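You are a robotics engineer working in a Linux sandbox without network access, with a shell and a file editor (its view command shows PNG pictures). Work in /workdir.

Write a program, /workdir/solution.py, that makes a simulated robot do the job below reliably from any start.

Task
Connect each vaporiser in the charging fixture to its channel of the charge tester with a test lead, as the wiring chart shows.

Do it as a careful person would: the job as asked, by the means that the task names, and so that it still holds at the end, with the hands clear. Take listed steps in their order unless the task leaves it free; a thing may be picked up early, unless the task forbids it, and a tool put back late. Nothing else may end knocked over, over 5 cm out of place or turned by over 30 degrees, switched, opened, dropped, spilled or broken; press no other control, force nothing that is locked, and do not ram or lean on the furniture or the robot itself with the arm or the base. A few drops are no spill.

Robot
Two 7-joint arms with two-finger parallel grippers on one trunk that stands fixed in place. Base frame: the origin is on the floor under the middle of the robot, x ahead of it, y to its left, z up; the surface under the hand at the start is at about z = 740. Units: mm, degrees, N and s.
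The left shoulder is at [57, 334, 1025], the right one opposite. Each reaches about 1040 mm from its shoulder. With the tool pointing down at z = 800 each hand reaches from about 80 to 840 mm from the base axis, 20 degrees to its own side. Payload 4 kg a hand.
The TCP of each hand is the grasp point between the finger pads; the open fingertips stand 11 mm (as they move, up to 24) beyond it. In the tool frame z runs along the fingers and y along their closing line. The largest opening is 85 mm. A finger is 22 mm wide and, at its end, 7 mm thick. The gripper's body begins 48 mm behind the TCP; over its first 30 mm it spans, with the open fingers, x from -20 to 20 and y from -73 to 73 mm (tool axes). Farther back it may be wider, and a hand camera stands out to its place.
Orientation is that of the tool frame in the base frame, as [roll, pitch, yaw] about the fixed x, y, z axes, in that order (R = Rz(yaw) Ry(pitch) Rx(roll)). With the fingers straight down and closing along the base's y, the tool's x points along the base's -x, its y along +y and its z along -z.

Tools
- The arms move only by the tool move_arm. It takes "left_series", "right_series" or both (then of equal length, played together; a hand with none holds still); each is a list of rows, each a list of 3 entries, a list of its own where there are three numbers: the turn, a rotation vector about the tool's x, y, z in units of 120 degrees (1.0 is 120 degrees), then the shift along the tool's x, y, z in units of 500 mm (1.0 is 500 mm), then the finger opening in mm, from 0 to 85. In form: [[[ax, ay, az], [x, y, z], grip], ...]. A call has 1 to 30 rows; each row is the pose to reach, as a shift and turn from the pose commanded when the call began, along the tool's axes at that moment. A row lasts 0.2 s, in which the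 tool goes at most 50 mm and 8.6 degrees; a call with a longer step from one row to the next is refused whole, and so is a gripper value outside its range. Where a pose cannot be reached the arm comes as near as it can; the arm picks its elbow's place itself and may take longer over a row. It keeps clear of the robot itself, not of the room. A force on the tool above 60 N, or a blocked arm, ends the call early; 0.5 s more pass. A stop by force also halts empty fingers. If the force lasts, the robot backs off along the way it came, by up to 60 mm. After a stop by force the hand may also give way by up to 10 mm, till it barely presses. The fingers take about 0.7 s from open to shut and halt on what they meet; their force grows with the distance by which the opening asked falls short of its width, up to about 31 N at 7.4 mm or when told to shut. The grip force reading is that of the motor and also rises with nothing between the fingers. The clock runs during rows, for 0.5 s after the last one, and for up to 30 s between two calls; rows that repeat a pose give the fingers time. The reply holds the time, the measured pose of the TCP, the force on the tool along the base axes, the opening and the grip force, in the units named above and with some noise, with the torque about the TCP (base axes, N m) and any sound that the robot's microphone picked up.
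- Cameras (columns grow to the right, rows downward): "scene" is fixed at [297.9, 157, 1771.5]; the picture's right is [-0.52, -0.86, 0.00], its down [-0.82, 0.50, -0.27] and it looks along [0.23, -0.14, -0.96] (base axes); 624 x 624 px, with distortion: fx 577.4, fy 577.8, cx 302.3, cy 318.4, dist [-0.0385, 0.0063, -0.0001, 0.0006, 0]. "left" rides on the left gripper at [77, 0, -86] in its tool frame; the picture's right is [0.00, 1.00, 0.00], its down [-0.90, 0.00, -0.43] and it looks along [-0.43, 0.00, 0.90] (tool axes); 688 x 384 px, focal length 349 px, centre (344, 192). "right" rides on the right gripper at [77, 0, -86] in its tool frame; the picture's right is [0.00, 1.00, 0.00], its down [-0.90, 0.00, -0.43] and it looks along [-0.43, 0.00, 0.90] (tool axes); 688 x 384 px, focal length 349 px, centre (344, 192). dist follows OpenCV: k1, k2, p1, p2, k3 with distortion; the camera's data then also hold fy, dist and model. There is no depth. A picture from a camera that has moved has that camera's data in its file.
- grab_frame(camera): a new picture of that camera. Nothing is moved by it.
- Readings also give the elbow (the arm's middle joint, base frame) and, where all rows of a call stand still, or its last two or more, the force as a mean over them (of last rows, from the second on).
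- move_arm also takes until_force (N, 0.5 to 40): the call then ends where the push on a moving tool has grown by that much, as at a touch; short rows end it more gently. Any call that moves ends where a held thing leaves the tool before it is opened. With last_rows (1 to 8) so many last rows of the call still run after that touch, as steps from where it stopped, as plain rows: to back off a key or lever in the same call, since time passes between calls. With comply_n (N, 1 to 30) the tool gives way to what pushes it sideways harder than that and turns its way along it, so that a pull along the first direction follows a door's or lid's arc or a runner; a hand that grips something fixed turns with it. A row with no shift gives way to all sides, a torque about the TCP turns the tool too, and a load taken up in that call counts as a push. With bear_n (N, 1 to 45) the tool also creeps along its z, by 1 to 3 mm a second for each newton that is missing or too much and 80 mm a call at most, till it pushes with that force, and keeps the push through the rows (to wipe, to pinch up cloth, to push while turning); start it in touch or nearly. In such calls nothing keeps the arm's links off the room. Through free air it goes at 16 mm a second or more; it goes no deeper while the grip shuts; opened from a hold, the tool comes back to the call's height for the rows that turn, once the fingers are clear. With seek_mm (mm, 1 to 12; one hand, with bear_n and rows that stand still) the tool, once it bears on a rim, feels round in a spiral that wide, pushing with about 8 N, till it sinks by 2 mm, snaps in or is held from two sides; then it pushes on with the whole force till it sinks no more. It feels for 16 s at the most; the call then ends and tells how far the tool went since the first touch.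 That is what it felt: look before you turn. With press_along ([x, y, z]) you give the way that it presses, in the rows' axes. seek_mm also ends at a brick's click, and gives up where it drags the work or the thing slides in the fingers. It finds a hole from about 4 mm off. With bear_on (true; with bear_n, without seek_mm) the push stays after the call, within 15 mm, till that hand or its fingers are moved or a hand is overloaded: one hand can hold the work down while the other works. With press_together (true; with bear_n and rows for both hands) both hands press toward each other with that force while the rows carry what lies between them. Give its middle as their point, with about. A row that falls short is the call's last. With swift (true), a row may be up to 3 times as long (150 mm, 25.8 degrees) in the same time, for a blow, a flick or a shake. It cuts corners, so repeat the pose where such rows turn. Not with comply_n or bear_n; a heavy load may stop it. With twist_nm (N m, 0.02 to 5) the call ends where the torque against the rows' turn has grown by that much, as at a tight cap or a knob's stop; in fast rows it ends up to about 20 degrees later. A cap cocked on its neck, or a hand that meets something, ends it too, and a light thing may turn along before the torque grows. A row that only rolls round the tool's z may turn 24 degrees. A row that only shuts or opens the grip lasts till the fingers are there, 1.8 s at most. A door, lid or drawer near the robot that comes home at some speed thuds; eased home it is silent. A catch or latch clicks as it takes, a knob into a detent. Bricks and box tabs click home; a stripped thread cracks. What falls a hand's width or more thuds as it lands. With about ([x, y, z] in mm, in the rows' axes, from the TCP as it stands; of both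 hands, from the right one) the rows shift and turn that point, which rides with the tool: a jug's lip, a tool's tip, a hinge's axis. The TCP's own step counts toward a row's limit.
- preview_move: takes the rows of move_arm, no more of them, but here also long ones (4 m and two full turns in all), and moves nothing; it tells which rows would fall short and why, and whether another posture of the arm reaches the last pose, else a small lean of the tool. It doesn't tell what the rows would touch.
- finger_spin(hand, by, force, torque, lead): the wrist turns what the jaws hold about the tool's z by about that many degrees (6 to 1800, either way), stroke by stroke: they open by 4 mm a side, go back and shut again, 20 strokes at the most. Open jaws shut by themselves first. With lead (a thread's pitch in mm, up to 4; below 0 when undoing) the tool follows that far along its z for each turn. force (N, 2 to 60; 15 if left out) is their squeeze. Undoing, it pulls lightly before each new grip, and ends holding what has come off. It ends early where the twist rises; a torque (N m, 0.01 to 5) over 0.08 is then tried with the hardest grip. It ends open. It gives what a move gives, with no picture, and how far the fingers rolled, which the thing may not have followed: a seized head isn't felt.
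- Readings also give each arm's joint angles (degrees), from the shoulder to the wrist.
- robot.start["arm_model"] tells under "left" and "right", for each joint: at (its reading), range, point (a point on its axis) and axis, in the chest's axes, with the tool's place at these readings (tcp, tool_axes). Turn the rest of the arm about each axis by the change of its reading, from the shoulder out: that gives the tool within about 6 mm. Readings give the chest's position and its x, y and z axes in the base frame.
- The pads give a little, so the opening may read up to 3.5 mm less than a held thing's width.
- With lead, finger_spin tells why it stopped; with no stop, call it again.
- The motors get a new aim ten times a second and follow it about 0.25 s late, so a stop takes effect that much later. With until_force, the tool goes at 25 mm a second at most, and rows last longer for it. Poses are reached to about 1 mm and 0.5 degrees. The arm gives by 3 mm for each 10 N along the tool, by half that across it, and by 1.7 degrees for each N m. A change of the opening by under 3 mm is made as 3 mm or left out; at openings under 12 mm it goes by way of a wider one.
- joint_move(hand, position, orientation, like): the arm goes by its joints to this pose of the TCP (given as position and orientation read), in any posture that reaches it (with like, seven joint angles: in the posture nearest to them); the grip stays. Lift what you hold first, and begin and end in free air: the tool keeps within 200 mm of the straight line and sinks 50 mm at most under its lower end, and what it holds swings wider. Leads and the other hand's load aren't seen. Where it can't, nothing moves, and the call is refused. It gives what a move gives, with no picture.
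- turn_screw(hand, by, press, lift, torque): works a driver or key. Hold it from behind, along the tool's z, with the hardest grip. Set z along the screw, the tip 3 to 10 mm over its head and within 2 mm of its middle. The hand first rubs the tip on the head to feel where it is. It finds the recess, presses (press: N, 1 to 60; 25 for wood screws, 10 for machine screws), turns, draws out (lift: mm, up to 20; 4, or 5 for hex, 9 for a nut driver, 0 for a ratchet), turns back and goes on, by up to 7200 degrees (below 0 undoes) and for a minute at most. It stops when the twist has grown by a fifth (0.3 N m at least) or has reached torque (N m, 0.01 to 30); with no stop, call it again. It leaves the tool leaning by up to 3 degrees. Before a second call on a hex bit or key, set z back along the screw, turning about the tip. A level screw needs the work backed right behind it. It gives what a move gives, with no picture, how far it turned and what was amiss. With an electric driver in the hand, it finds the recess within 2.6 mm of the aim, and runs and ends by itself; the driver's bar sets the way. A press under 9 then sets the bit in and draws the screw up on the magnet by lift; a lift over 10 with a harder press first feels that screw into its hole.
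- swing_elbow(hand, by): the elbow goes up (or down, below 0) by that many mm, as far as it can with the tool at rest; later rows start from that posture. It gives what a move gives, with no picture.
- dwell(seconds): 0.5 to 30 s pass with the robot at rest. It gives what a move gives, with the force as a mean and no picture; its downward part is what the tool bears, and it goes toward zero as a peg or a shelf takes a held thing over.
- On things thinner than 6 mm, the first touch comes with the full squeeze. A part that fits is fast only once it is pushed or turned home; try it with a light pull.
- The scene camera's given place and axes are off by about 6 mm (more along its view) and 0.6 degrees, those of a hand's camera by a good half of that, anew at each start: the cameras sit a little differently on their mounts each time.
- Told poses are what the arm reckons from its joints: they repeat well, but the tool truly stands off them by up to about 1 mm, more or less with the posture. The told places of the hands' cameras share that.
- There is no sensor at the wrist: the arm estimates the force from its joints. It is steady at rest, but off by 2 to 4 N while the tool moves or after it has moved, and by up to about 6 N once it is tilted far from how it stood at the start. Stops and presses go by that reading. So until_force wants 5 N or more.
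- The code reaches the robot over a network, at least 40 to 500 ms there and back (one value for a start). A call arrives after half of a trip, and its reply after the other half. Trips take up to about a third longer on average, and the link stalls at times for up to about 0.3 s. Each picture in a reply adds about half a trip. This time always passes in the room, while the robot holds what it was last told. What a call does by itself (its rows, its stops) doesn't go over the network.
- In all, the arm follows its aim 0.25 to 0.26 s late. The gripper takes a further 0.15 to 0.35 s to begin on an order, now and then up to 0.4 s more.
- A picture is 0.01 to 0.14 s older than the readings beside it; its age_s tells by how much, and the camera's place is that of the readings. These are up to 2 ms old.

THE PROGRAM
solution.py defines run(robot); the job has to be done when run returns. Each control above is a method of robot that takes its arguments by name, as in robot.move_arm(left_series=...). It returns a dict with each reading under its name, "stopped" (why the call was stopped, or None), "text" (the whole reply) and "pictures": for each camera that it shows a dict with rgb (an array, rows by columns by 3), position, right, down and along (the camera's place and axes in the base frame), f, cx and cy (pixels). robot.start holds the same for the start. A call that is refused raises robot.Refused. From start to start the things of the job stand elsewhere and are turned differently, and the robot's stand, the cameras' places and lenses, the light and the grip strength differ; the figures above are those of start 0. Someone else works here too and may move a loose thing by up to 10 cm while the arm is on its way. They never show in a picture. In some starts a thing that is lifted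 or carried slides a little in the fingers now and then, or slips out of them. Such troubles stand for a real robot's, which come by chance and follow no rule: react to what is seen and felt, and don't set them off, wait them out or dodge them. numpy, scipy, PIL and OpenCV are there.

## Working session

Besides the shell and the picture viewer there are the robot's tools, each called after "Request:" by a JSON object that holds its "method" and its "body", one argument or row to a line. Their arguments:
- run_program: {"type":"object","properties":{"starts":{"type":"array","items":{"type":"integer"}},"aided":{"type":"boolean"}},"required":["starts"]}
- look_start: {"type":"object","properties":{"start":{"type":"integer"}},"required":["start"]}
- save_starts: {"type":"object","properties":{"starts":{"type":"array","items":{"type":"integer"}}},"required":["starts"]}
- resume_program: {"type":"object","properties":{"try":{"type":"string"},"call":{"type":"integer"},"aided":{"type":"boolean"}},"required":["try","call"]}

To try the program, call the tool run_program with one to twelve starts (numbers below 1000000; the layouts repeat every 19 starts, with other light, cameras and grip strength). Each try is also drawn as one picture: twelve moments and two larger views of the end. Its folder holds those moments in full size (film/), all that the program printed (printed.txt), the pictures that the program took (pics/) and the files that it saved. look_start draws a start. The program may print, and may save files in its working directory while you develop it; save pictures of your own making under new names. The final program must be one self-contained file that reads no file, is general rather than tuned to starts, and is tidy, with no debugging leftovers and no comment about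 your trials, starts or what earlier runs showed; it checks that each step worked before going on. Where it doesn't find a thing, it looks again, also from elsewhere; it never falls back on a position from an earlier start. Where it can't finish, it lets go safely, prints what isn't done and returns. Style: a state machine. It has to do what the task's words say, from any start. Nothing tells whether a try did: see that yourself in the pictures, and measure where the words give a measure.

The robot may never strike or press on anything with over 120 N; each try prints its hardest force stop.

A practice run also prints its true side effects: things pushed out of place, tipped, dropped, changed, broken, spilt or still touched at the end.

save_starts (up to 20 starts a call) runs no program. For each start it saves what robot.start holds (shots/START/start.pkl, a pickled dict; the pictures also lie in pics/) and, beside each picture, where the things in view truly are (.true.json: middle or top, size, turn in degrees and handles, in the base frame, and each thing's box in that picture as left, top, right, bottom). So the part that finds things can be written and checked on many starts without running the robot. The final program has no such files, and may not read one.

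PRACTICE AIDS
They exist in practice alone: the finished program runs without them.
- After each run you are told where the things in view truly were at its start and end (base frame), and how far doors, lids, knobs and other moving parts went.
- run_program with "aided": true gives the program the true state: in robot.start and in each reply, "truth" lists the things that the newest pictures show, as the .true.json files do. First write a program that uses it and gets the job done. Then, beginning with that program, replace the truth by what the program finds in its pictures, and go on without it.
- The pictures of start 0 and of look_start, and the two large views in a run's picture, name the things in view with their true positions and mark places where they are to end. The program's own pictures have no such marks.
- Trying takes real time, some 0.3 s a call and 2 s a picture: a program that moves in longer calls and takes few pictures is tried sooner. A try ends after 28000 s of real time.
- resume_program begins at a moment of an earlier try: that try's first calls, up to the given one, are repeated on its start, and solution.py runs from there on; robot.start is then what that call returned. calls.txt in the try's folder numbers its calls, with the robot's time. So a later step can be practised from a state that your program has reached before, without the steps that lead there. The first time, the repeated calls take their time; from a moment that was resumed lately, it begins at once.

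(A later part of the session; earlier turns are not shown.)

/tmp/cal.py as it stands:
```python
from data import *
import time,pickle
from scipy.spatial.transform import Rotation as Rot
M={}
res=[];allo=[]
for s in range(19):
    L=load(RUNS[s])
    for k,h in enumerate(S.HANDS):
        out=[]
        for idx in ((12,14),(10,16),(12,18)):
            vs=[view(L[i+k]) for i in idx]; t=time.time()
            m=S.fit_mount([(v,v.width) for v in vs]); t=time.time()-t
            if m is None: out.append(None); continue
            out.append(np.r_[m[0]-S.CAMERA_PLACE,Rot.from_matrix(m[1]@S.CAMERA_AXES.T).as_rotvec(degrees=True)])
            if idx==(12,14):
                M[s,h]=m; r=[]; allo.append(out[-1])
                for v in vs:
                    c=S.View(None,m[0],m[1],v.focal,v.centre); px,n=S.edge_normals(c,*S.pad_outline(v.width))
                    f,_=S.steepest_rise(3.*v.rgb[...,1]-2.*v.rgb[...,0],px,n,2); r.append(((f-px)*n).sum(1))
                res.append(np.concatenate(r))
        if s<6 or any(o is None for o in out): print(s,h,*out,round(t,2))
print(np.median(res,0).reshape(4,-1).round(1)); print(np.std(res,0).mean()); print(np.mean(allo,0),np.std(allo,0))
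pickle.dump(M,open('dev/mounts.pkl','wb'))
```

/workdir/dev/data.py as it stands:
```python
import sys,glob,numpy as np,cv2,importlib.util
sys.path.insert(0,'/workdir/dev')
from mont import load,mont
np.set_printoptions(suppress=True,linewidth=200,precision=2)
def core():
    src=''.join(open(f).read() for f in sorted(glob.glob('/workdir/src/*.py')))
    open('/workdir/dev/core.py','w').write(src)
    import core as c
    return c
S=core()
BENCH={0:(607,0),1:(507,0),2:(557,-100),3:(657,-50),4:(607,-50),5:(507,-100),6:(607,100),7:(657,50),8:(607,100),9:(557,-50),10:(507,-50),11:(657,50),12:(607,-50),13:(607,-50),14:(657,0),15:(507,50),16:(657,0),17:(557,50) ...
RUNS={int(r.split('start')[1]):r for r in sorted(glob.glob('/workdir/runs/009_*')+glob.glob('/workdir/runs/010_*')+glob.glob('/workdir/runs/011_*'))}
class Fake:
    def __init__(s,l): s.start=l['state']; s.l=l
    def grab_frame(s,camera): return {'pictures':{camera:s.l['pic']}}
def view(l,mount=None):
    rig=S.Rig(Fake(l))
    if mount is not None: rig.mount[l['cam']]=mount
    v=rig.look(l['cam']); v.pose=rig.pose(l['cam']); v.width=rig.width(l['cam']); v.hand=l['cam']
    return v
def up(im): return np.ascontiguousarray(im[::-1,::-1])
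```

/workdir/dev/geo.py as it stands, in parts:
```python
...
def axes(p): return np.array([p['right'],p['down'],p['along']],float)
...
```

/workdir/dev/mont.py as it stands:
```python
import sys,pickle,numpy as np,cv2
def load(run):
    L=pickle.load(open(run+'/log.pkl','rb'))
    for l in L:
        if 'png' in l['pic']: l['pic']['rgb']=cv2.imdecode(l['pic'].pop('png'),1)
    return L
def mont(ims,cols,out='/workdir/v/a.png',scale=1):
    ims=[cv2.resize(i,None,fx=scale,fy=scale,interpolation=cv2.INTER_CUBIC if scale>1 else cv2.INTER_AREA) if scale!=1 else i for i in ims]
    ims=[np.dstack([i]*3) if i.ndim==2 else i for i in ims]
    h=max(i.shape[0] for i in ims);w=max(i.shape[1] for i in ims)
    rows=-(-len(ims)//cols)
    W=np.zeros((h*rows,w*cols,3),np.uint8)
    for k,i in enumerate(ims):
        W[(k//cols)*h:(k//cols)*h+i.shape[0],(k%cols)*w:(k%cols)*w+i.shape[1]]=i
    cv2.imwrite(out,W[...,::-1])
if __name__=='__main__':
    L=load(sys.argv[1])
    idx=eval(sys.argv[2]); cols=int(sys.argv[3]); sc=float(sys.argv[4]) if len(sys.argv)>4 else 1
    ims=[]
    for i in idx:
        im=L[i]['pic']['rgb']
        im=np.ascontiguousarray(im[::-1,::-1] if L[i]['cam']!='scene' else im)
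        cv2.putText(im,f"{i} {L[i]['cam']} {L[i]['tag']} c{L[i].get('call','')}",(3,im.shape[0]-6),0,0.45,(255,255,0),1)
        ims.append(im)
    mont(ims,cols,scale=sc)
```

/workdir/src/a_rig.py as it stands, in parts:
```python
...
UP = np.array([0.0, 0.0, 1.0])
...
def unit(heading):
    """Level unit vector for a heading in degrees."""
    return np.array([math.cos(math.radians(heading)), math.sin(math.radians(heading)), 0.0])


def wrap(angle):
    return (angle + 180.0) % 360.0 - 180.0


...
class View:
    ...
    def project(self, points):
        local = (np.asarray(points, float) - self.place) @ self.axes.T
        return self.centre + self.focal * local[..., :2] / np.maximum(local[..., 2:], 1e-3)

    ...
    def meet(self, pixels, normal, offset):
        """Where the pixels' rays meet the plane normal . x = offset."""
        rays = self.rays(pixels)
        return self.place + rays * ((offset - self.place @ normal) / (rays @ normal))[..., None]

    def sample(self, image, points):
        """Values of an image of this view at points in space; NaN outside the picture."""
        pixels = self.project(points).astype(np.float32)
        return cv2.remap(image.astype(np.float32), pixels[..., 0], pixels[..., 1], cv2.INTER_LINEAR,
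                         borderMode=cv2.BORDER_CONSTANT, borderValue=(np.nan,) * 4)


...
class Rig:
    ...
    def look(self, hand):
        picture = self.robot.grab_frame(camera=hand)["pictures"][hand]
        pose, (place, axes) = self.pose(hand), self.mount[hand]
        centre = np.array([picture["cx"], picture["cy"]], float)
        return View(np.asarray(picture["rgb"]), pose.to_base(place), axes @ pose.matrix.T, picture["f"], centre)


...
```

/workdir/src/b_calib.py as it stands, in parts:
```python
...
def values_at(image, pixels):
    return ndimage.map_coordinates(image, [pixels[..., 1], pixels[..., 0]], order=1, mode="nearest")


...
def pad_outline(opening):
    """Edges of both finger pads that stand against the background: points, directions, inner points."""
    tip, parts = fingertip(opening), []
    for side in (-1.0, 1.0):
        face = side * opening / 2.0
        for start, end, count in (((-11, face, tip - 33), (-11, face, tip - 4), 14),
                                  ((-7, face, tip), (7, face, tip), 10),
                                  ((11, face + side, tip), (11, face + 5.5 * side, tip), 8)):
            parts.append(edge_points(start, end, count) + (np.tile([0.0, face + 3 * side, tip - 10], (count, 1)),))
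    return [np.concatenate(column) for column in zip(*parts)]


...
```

View /workdir/v/a.png

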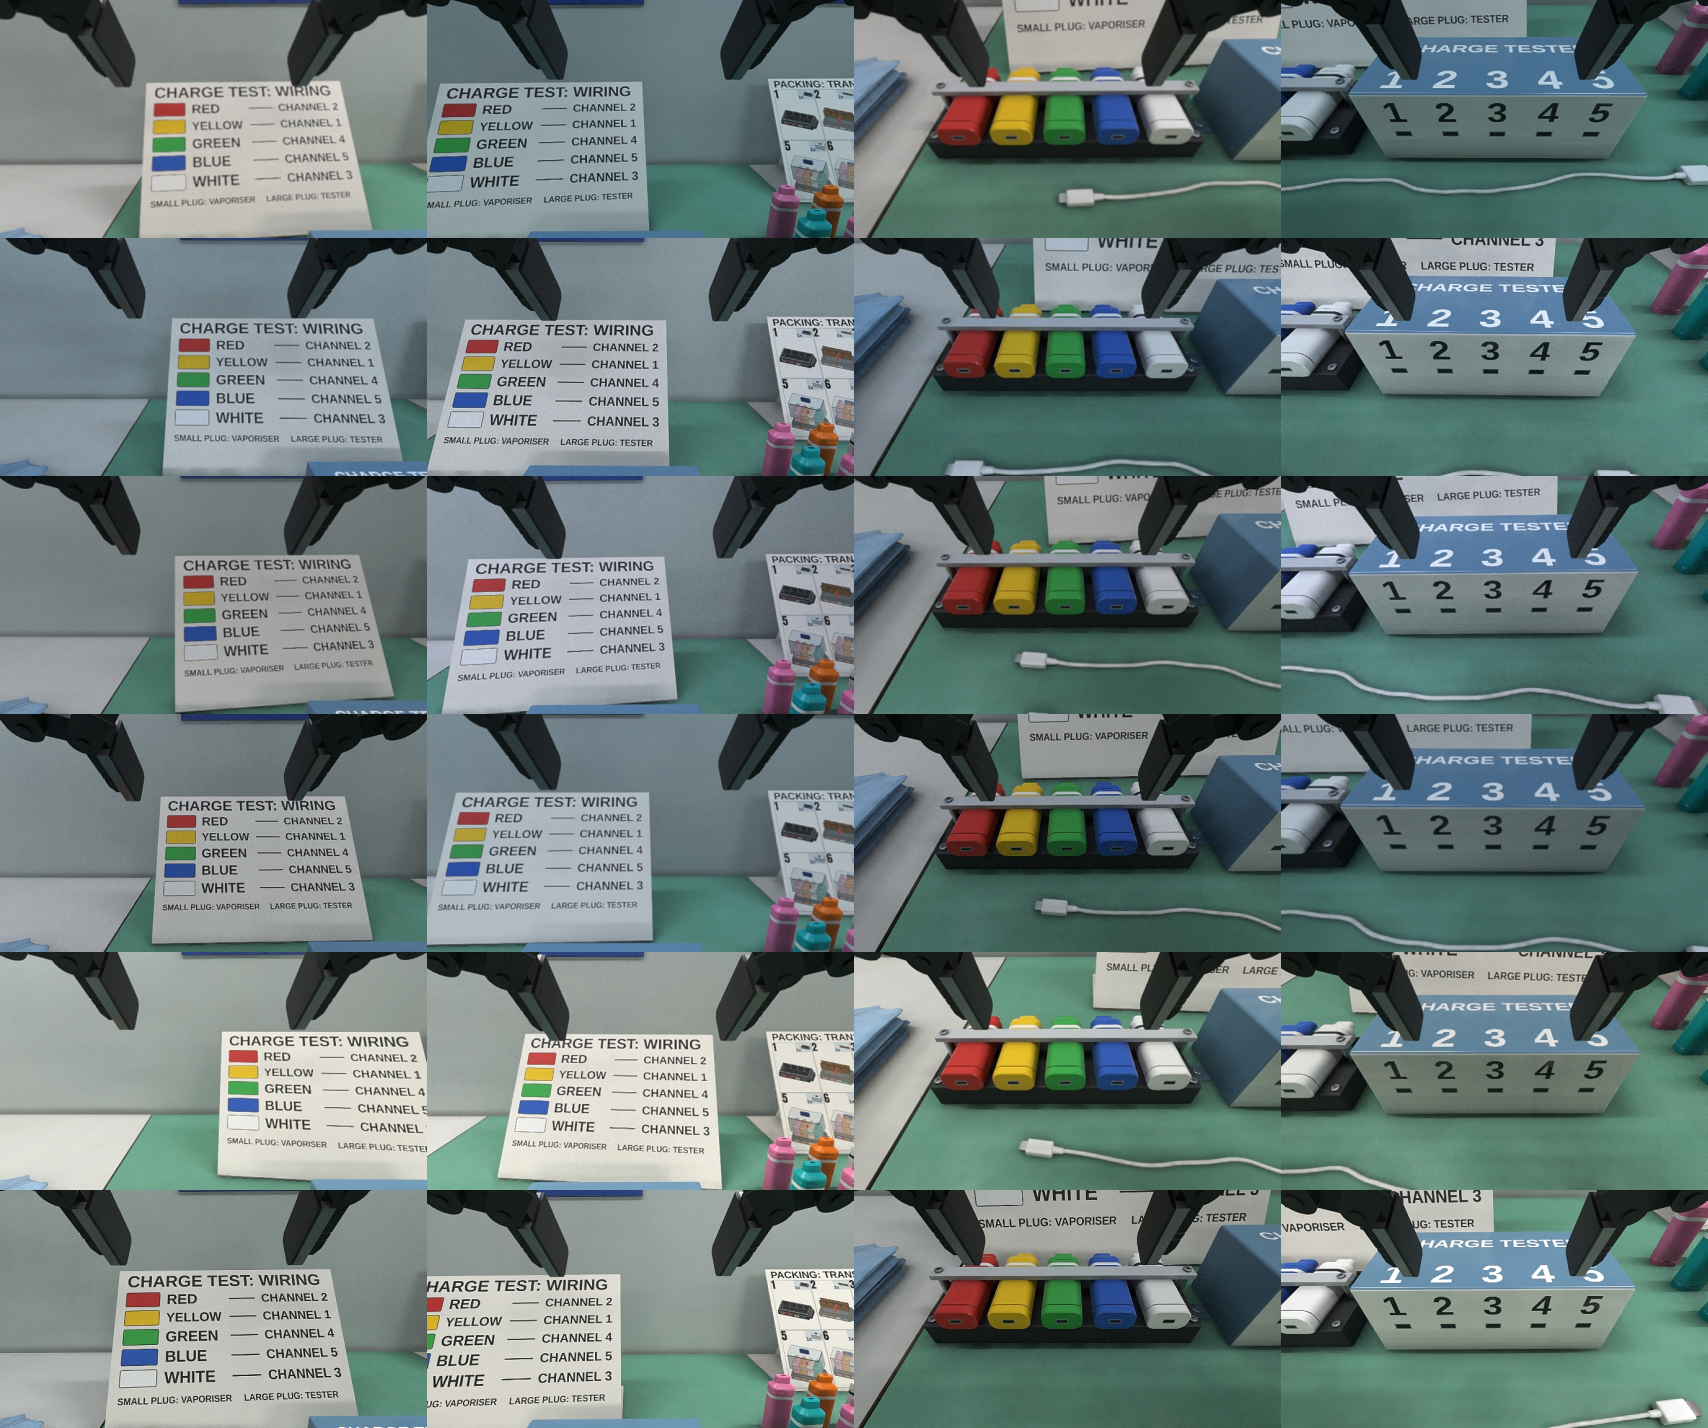

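```bash
cd /workdir; python3 - <<'E'
s=open('src/b_calib.py').read()
s=s.replace('''((-11, face, tip - 33), (-11, face, tip - 4), 14),
                                  ((-7, face, tip), (7, face, tip), 10),
                                  ((11, face + side, tip), (11, face + 5.5 * side, tip), 8)''','''((-9.5, face, tip - 31), (-9.5, face, tip - 4), 14),
                                  ((-5.5, face, tip), (7, face, tip), 10),
                                  ((10, face + side, tip), (10, face + 5.5 * side, tip), 8)''')
s=s.replace("face = side * opening / 2.0","face = side * (0.493 * opening + 0.1)")
open('src/b_calib.py','w').write(s)
s=open('src/a_rig.py').read()
s=s.replace('''centre = np.array([picture["cx"], picture["cy"]], float)''','''centre = np.array([picture["cx"], picture["cy"]], float) - 0.5''')
open('src/a_rig.py','w').write(s)
E
./py /tmp/cal.py
cat > src/c_bench.py <<'E'


# ---------------------------------------------------------------- fixture, tester and chart

@dataclass(frozen=True)
class Kind:
    """A kind of plug with its row of sockets, and the hand that works it."""
    name: str
    hand: str
    length: float        # of the plug's body
    width: float
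    height: float
    nose: float          # length of the metal nose
    nose_width: float
    pitch: float         # between sockets
    socket: tuple        # width and height of a socket's rim
    housing: tuple       # half length and height of what holds the sockets
    setback: float       # the fingers take the body this far behind its middle


SMALL = Kind("small", "left", 24.0, 13.0, 8.0, 7.0, 8.5, 50.0, (11.3, 5.3), (132.0, 53.0), 2.0)
LARGE = Kind("large", "right", 26.0, 17.0, 9.0, 9.0, 12.0, 42.0, (14.5, 6.8), (117.0, 82.0), 4.0)
KINDS = (SMALL, LARGE)
BENCH_HEIGHT = 740.0
SOCKET_HEIGHT = 40.0
HUES = {"red": 0.0, "yellow": 48.0, "green": 130.0, "blue": 222.0}


@dataclass
class Row:
    """Five sockets side by side, counted from the left; plugs go in along the heading."""
    kind: Kind
    middle: np.ndarray
    heading: float

    def socket(self, index):
        return self.middle + np.multiply.outer(2.0 - np.asarray(index), self.kind.pitch * unit(self.heading + 90.0))

    def patch(self, index, across, up):
        """Points on the face around a socket, as the rows and columns of an upright picture."""
        return self.socket(index) + across[None, :, None] * unit(self.heading - 90.0) + up[:, None, None] * UP

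    @property
    def mat(self):
        return self.middle[2] - SOCKET_HEIGHT


def colour_masks(rgb):
    hue, saturation, value = cv2.split(cv2.cvtColor(cv2.blur(rgb, (3, 3)).astype(np.float32) / 255.0, cv2.COLOR_RGB2HSV))
    return {name: (np.abs(wrap(hue - wanted)) < 13.0) & (saturation > 0.48) & (value > 0.2)
            for name, wanted in HUES.items()}


def blobs(mask, least):
    """Pixel lists (column, row) of the connected parts of a mask that have at least so many pixels."""
    count, labels, stats, _ = cv2.connectedComponentsWithStats(mask.astype(np.uint8))
    return [np.argwhere(labels == k)[:, ::-1].astype(float) for k in range(1, count) if stats[k, 4] >= least]


def one_of_each(found):
    """Every way to take one of the largest few blobs of each colour."""
    choices = [[]]
    for parts in found:
        choices = [taken + [part] for taken in choices for part in sorted(parts, key=len)[-4:]]
    return choices


def find_fixture(view):
    """Rough middle of the row of vaporiser sockets, from the coloured vaporisers lying side by side."""
    level = BENCH_HEIGHT + SOCKET_HEIGHT
    found = [[view.meet(part, UP, level) for part in blobs(mask, 150)] for mask in colour_masks(view.rgb).values()]
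    best, best_miss = None, 14.0
    for parts in one_of_each(found):
        fronts = np.array([np.median(part[part[:, 0] < np.percentile(part[:, 0], 30)], axis=0) for part in parts])
        gaps = np.diff(np.sort(fronts[:, 1]))
        slots = np.clip(np.round(gaps / SMALL.pitch), 1, 2)
        miss = max(np.abs(gaps - slots * SMALL.pitch).max(), np.ptp(fronts[:, 0]) / 2.0)
        if slots.sum() <= 4 and miss < best_miss:
            best, best_miss = fronts.mean(axis=0), miss
    return best


def socket_likeness(view, kind, near):
    """How much darker a socket-sized spot is than each of its four sides, for every pixel."""
    corners = view.project([near, near + [0.0, kind.socket[0], 0.0], near + [0.0, 0.0, kind.socket[1]]])
    wide, high = (np.linalg.norm(corner - corners[0]) for corner in corners[1:])
    size = (2 * int(0.3 * wide) + 1, 2 * int(0.25 * high) + 1)
    spot = cv2.blur(view.rgb.max(axis=2).astype(np.float32), size) + 8.0
    shifts = ((0, 1.1 * wide), (0, -1.1 * wide), (1.15 * high, 0), (-1.15 * high, 0))
    sides = np.min([ndimage.shift(spot, shift, order=1, mode="nearest") for shift in shifts], axis=0)
    return np.clip(1.0 - spot / sides, 0.0, 0.6)


def socket_pixel(view, row, index):
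    """Middle of a socket in the picture, looked for near where the row has it."""
    across, up = np.arange(-13.0, 13.1, 0.25), np.arange(7.0, -7.1, -0.25)
    points = row.patch(index, across, up)
    patch = view.sample(view.rgb, points)
    if np.isnan(patch).any():
        return None
    odd = np.linalg.norm(patch - np.median(patch.reshape(-1, 3), axis=0), axis=2)
    odd = np.clip(odd / (np.percentile(odd, 92) + 1e-6) - 0.25, 0.0, 0.4)
    wide, high = (2 * int(2.0 * side) + 1 for side in row.kind.socket)
    fit = cv2.GaussianBlur(cv2.blur(odd, (wide, high), borderType=cv2.BORDER_CONSTANT), (0, 0), 2.0)
    weight = np.maximum(fit - 0.93 * fit.max(), 0.0)
    return view.project((points * weight[..., None]).sum(axis=(0, 1)) / weight.sum())


def find_row(view, kind, near):
    """The row of five sockets that a view shows near a place, or None."""
    likeness = socket_likeness(view, kind, near)
    middles = near + np.mgrid[-45:45:1.5, -90:90:2.0, -12:12.1:2.0].reshape(3, -1).T
    best, row = 0.0, None
    for heading in (0.0, -2.0, 2.0, -4.0, 4.0):
        offsets = Row(kind, np.zeros(3), heading).socket(np.arange(5))
        score = np.sqrt(values_at(likeness, view.project(middles[:, None] + offsets))).mean(axis=1)
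        if score.max() > best:
            best, row = score.max(), Row(kind, middles[score.argmax()], heading)
    if best < 0.4:
        return None
    for _ in range(2):
        pixels = [socket_pixel(view, row, index) for index in range(5)]
        if any(pixel is None for pixel in pixels):
            return None
        fit = optimize.least_squares(
            lambda p: (view.project(Row(kind, p[:3], p[3]).socket(np.arange(5))) - pixels).ravel(),
            np.r_[row.middle, row.heading], loss="soft_l1", f_scale=0.3)
        row = Row(kind, fit.x[:3], fit.x[3])
    return row if np.abs(fit.fun).max() < 1.5 else None


def vaporiser_colours(view, row):
    """Colour names of the vaporisers from the left, or None unless all five are there."""
    masks, names = colour_masks(view.rgb), []
    for index in range(5):
        points = row.patch(index, np.arange(-14.0, 14.1), np.arange(-8.0, 8.1))
        shares = {name: np.nanmean(view.sample(mask, points)) for name, mask in masks.items()}
        name = max(shares, key=shares.get)
        names.append(name if shares[name] > 0.35 else "white")
    return names if len(set(names)) == 5 else None


def glyph(ink):
    """The figure in a patch of ink, cut out and scaled to a standard size."""
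    solid = ink > 0.45 * ink.max()
    rows, columns = np.flatnonzero(solid.any(axis=1)), np.flatnonzero(solid.any(axis=0))
    figure = cv2.resize(ink[rows[0]:rows[-1] + 1, columns[0]:columns[-1] + 1], (14, 20), interpolation=cv2.INTER_AREA)
    figure = cv2.GaussianBlur(figure, (0, 0), 0.9).ravel()
    return (figure - figure.mean()) / (np.linalg.norm(figure - figure.mean()) + 1e-9)


def channel_figures(view, row):
    """The figure printed over each socket of the tester, or None."""
    figures = []
    for index in range(5):
        patch = view.sample(view.rgb.mean(axis=2), row.patch(index, np.arange(-13.0, 13.1, 0.4), np.arange(35.5, 8.0, -0.4)))
        if np.isnan(patch).any():
            return None
        figures.append(glyph(np.clip(1.0 - patch / np.percentile(patch, 75, axis=1, keepdims=True), 0.0, 1.0)))
    return np.array(figures)


def find_swatches(view):
    """The chart's four coloured swatches, which stand in one column: name -> pixels."""
    masks = colour_masks(view.rgb)
    found = [[part for part in blobs(mask, 120) if len(part) > 0.8 * cv2.contourArea(cv2.convexHull(part.astype(np.float32)))]
             for mask in masks.values()]
    best, best_miss = None, 0.3
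    for parts in one_of_each(found):
        middles = np.array(sorted((part.mean(axis=0) for part in parts), key=lambda pixel: pixel[1]))
        sizes = np.sqrt([len(part) for part in parts])
        steps = np.diff(middles, axis=0)
        if steps[:, 1].min() > 0.4 * sizes.mean() and steps[:, 1].sum() < 6.0 * sizes.mean():
            miss = max(np.ptp(steps[:, 0] / steps[:, 1]), 0.5 * np.ptp(sizes) / sizes.mean())
            if miss < best_miss:
                best, best_miss = dict(zip(masks, parts)), miss
    return best


def flat_chart(view, swatches, scale=64):
    """Ink of the chart seen square on, with the swatches `scale` pixels apart down the left.
    Returns it with the line (pixel row) of each coloured swatch."""
    names = sorted(swatches, key=lambda name: -swatches[name][:, 1].mean())
    middles = np.array([swatches[name].mean(axis=0) for name in names])
    gaps = np.linalg.norm(np.diff(middles, axis=0), axis=1)
    lines = np.r_[2, 2 + np.cumsum(np.round(gaps / gaps.min()))]
    # Lines of print are level, so their direction in the picture fixes which way the card faces.
    rays = view.rays(middles)
    pixels = np.concatenate([swatches[name] - middle for name, middle in zip(names, middles)])
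    column = (middles[-1] - middles[0]) / (middles[-1, 1] - middles[0, 1])
    upright = np.c_[pixels[:, 0] - pixels[:, 1] * column[0], pixels[:, 1]]
    slope = np.polyfit(upright[:, 0], upright[:, 1], 1)[0]
    along = view.rays(middles.mean(axis=0) + [1.0 + slope * column[0], slope])
    right = np.cross(np.cross(view.rays(middles.mean(axis=0)), along), UP)
    right *= -np.sign(right @ view.axes[0]) / np.linalg.norm(right)
    # The swatches are evenly spaced on a line, which gives their depths up to a common scale.
    system = np.zeros((12, 10))
    for k, (ray, line) in enumerate(zip(rays, lines)):
        system[3 * k:3 * k + 3, :6] = np.c_[np.eye(3), line * np.eye(3)]
        system[3 * k:3 * k + 3, 6 + k] = -ray
    solution = np.linalg.svd(system)[2][-1]
    top, down = np.split(solution[:6] * np.sign(solution[6]) / np.linalg.norm(solution[3:6]), 2)
    down_steps, right_steps = np.mgrid[0:8 * scale, -1.5 * scale:12.5 * scale] / scale
    points = view.place + top + down_steps[..., None] * down + right_steps[..., None] * right
    grey = np.nan_to_num(view.sample(view.rgb.mean(axis=2), points))
    paper = cv2.morphologyEx(grey, cv2.MORPH_CLOSE, np.ones((scale // 2, scale // 2), np.uint8))
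    return 1.0 - (grey + 1.0) / (paper + 1.0), dict(zip(names, lines * scale))
E
cat > /tmp/t.py <<'E'
from data import *
import pickle,time
M=pickle.load(open('dev/mounts.pkl','rb')); E=[]; ims=[]
for s in range(19):
    L=load(RUNS[s]); F,y0=BENCH[s]
    g=S.find_fixture(view(L[0])); o=[]
    for i in (4,6,5,7):
        h=L[i]['cam']; v=view(L[i],M[s,h]); K=S.SMALL if h=='left' else S.LARGE; T=np.array([F,y0+(188 if h=='left' else -95),780.])
        t=time.time(); r=S.find_row(v,K,T+[12,-30,0]); t=time.time()-t
        o.append(np.r_[r.middle-T,r.heading] if r else np.full(4,np.nan))
        if i==6 and S.vaporiser_colours(v,r)!=['red','yellow','green','blue','white']: print('colours',S.vaporiser_colours(v,r))
    E.append(o); print(s,None if g is None else (g-[F,y0+188,780]).round(),*np.round(o,1),round(t,2))
    for i in (2,3):
        v=view(L[i]); sw=S.find_swatches(v)
        if sw is None: print('no swatch',i); continue
        ink,lines=S.flat_chart(v,sw); ims.append((255*np.clip(ink,0,1)).astype(np.uint8))
print(np.nanmean(E,0),np.nanstd(E,0)); mont(ims[:20],4,scale=0.4)
E
./py /tmp/t.py
```

```text
0 left [-5.08 -0.78  6.87 -0.11  0.09 -0.23] [-4.99 -0.83  6.73 -0.11  0.07 -0.21] [-4.84 -0.82  6.47 -0.1   0.07 -0.23] 0.16
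0 right [-0.37 -3.79  2.68 -0.23  0.14  0.08] [-0.22 -3.84  2.59 -0.18  0.12  0.07] [-0.33 -3.77  2.64 -0.22  0.13  0.06] 0.16
1 left [-0.58  3.11  3.85 -0.06 -0.17 -0.11] [-0.4   3.    3.67 -0.03 -0.21 -0.08] [-0.5   2.97  3.65 -0.07 -0.23 -0.1 ] 0.18
1 right [ 1.08 -0.96 -0.42 -0.29  0.06 -0.  ] [ 1.17 -1.   -0.4  -0.25  0.05  0.01] [ 1.29 -0.94 -0.36 -0.18  0.07 -0.  ] 0.18
2 left [ 1.44  2.72 -0.4  -0.02 -0.02 -0.05] [ 1.43  2.69 -0.5  -0.06 -0.03 -0.04] [ 1.36  2.48 -0.46 -0.08 -0.11 -0.01] 0.17
2 right [ 3.1   0.07 -0.53 -0.07 -0.01 -0.07] [ 3.21  0.11 -0.7  -0.08  0.01 -0.07] [ 3.18  0.15 -0.63 -0.06  0.02 -0.09] 0.18
3 left [-3.38 -1.12  2.65 -0.06 -0.1  -0.28] [-3.27 -1.08  2.48 -0.06 -0.08 -0.26] [-3.39 -1.06  2.28 -0.17 -0.07 -0.28] 0.16
3 right [-0.23  2.06  4.41 -0.09 -0.01 -0.03] [-0.14  2.    4.4  -0.04 -0.02 -0.01] [-0.18  2.02  4.41 -0.06 -0.02 -0.02] 0.16
4 left [ 0.42 -0.23  3.39  0.09  0.18  0.06] [ 0.52 -0.29  3.54  0.18  0.15  0.06] [ 0.26 -0.24  3.59  0.07  0.18  0.05] 0.17
4 right [-2.68  0.83  4.92 -0.16  0.19  0.23] [-2.59  0.86  4.94 -0.11  0.2   0.22] [-2.48  0.79  4.91 -0.06  0.17  0.24] 0.17
5 left [ 4.5  -2.22 -1.89 -0.04  0.16  0.16] [ 4.47 -2.23 -1.75 -0.03  0.14  0.17] [ 4.31 -2.2  -1.7  -0.09  0.17  0.17] 0.17
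5 right [ 2.36  0.67 -0.12 -0.16 -0.07 -0.11] [ 2.26  0.66 -0.19 -0.22 -0.08 -0.11] [ 2.17  0.62 -0.29 -0.29 -0.09 -0.1 ] 0.17
[[-0.4 -0.4 -0.4 -0.3 -0.4 -0.4 -0.4 -0.4 -0.4 -0.4 -0.4 -0.3 -0.4 -0.4 -0.2 -0.  -0.1 -0.1 -0.1 -0.1 -0.1 -0.1 -0.  -0.1 -0.2 -0.2 -0.2 -0.5 -0.6 -0.2 -0.2 -0.2]
 [-0.3 -0.4 -0.3 -0.4 -0.4 -0.3 -0.4 -0.3 -0.3 -0.4 -0.3 -0.4 -0.3 -0.4 -0.2 -0.1 -0.  -0.1 -0.1 -0.1 -0.  -0.1 -0.1 -0.1 -0.2 -0.2 -0.2 -0.5 -0.6 -0.2 -0.2 -0.2]
 [-0.  -0.1 -0.  -0.1 -0.1 -0.1 -0.1 -0.  -0.1 -0.1 -0.1 -0.1 -0.1 -0.1 -0.1 -0.  -0.  -0.  -0.  -0.1 -0.  -0.  -0.  -0.   0.1  0.  -0.3 -0.1  0.   0.  -0.   0. ]
 [-0.  -0.1 -0.1 -0.  -0.1 -0.1 -0.1 -0.1 -0.1 -0.1 -0.1 -0.1 -0.1 -0.2 -0.1 -0.1 -0.1 -0.  -0.1 -0.  -0.1 -0.  -0.  -0.1  0.  -0.  -0.2  0.1  0.1  0.1  0.   0.1]]
0.23850788514970028
[ 0.61 -0.01  0.23 -0.08  0.01 -0.04] [2.3  1.74 3.33 0.08 0.11 0.17]
0 [-3. 28.  0.] [ 6.6  2.6 -5.4  0.2] [ 4.8  2.4 -7.5  0.2] [ 0.9 -1.  -1.4 -0.2] [-0.1 -0.6 -1.7 -0.3] 0.2
1 [ 2. 21.  0.] [ 6.4  2.5 -5.2 -0.2] [ 4.6  2.5 -7.3 -0.2] [ 0.5  0.  -1.  -0.1] [ 0.2  0.1 -1.3 -0. ] 0.2
2 [95. 24.  0.] [ 7.2  1.4 -5.6 -0. ] [ 5.4  1.3 -7.2 -0. ] [ 0.2  0.5 -1.3 -0. ] [-0.1  0.1 -1.3 -0. ] 0.19
3 [-4. 26.  0.] [ 7.4  2.3 -5.1  0. ] [ 5.3  2.4 -7.4  0. ] [-0.4 -0.2 -1.4 -0. ] [-0.7 -0.1 -1.4  0. ] 0.19
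4 [-4. 28.  0.] [ 4.5  1.5 -6.5  0.3] [ 3.2  1.  -7.8  0.3] [-0.6 -0.1 -1.2  0. ] [-1.  -0.4 -1.4  0.1] 0.19
5 [ 4. 31.  0.] [ 6.8  2.8 -5.8  0. ] [ 4.6  2.5 -7.7  0. ] [-0.1  0.1 -1.3  0. ] [-0.3  0.4 -1.3 -0. ] 0.19
6 [ 4. 23.  0.] [ 7.6  2.1 -5.5 -0.1] [ 5.5  2.2 -7.7 -0.1] [-0.3 -0.6 -1.   0. ] [-0.7 -0.5 -1.3 -0.1] 0.19
7 [-5. 23.  0.] [ 6.7  2.2 -5.4  0.2] [ 4.7  2.5 -7.4  0.1] [-0.3  0.2 -1.3 -0. ] [-0.7 -0.  -1.8 -0. ] 0.2
8 [-7. 25.  0.] [ 7.1  2.2 -5.7  0.2] [ 5.2  2.1 -7.9  0.1] [ 0.2 -0.3 -1.  -0.2] [ 0.1  0.1 -1.3 -0.1] 0.2
9 [ 4. 25.  0.] [ 7.2  3.4 -5.8 -0.1] [ 5.   3.7 -8.5 -0.1] [-0.2  0.2 -1.1 -0.2] [-0.2  0.4 -1.2 -0.1] 0.19
10 [ 7. 25.  0.] [ 6.8  1.3 -5.8  0.1] [ 5.5  1.3 -7.5 -0. ] [-0.6 -0.3 -1.1 -0.1] [-1.  -0.2 -1.1 -0. ] 0.2
11 [-1. 27.  0.] [ 6.8  2.6 -5.4  0.1] [ 4.6  2.4 -7.3  0.1] [-0.8 -0.6 -1.8  0.1] [-1.5 -0.7 -1.9  0.1] 0.2
12 [-3. 29.  0.] [ 7.6  2.1 -5.4  0.1] [ 5.3  2.1 -7.4  0.1] [ 0.6  0.7 -1.1 -0.2] [ 0.8  0.6 -0.9 -0.1] 0.2
13 [ 6. 26.  0.] [ 7.5  2.1 -5.7  0. ] [ 5.3  2.1 -7.8 -0. ] [-0.6  0.6 -1.6  0.2] [-0.1  0.6 -1.8  0.1] 0.19
14 [-0. 23.  0.] [ 7.4  1.8 -5.2 -0. ] [ 5.2  2.  -7.4 -0. ] [-0.3  0.1 -1.  -0.1] [-1.   0.4 -1.1 -0.1] 0.19
15 [ 4. 20.  0.] [ 7.5  1.6 -5.3 -0.1] [ 5.7  1.8 -7.2 -0.1] [-0.5  0.3 -1.   0. ] [-0.2 -0.  -1.2  0. ] 0.19
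16 [ 4. 28.  0.] [ 6.2  1.5 -5.2 -0.2] [ 4.6  1.7 -6.6 -0.1] [-0.3  1.1 -1.   0. ] [-0.8  0.9 -0.9 -0. ] 0.18
no swatch 3
17 [-3. 25.  0.] [ 6.   3.  -6.5  0.1] [ 3.8  2.8 -9.   0. ] [-0.2 -0.3 -1.6 -0. ] [-0.7 -0.3 -1.4  0. ] 0.2
18 [ 1. 27.  0.] [ 6.9  2.6 -5.7  0.2] [ 4.6  2.3 -7.6  0. ] [-0.3 -0.  -1.2 -0. ] [-1.1 -0.2 -1.2 -0. ] 0.2
no swatch 3
[[ 6.85  2.18 -5.59  0.04]
 [ 4.88  2.17 -7.59  0.02]
 [-0.16  0.03 -1.24 -0.05]
 [-0.48  0.02 -1.34 -0.03]] [[0.72 0.56 0.37 0.13]
 [0.61 0.58 0.49 0.1 ]
 [0.44 0.48 0.23 0.09]
 [0.55 0.42 0.27 0.09]]
```

```bash
cd /workdir; sed -i 's/8.5, 50.0, (11.3/8.5, 48.0, (11.3/' src/c_bench.py; sed -i 's/y0+(188 if/y0+(190 if/; s/    E.append(o); print(s,None.*/    E.append(o)/' /tmp/t.py; ./py /tmp/t.py
```

```text
no swatch 3
no swatch 3
[[-0.26  0.12 -1.4   0.04]
 [-0.55  0.1  -1.3   0.02]
 [-0.16  0.03 -1.24 -0.05]
 [-0.48  0.02 -1.34 -0.03]] [[0.65 0.53 0.39 0.13]
 [0.55 0.58 0.47 0.1 ]
 [0.44 0.48 0.23 0.09]
 [0.55 0.42 0.27 0.09]]
```

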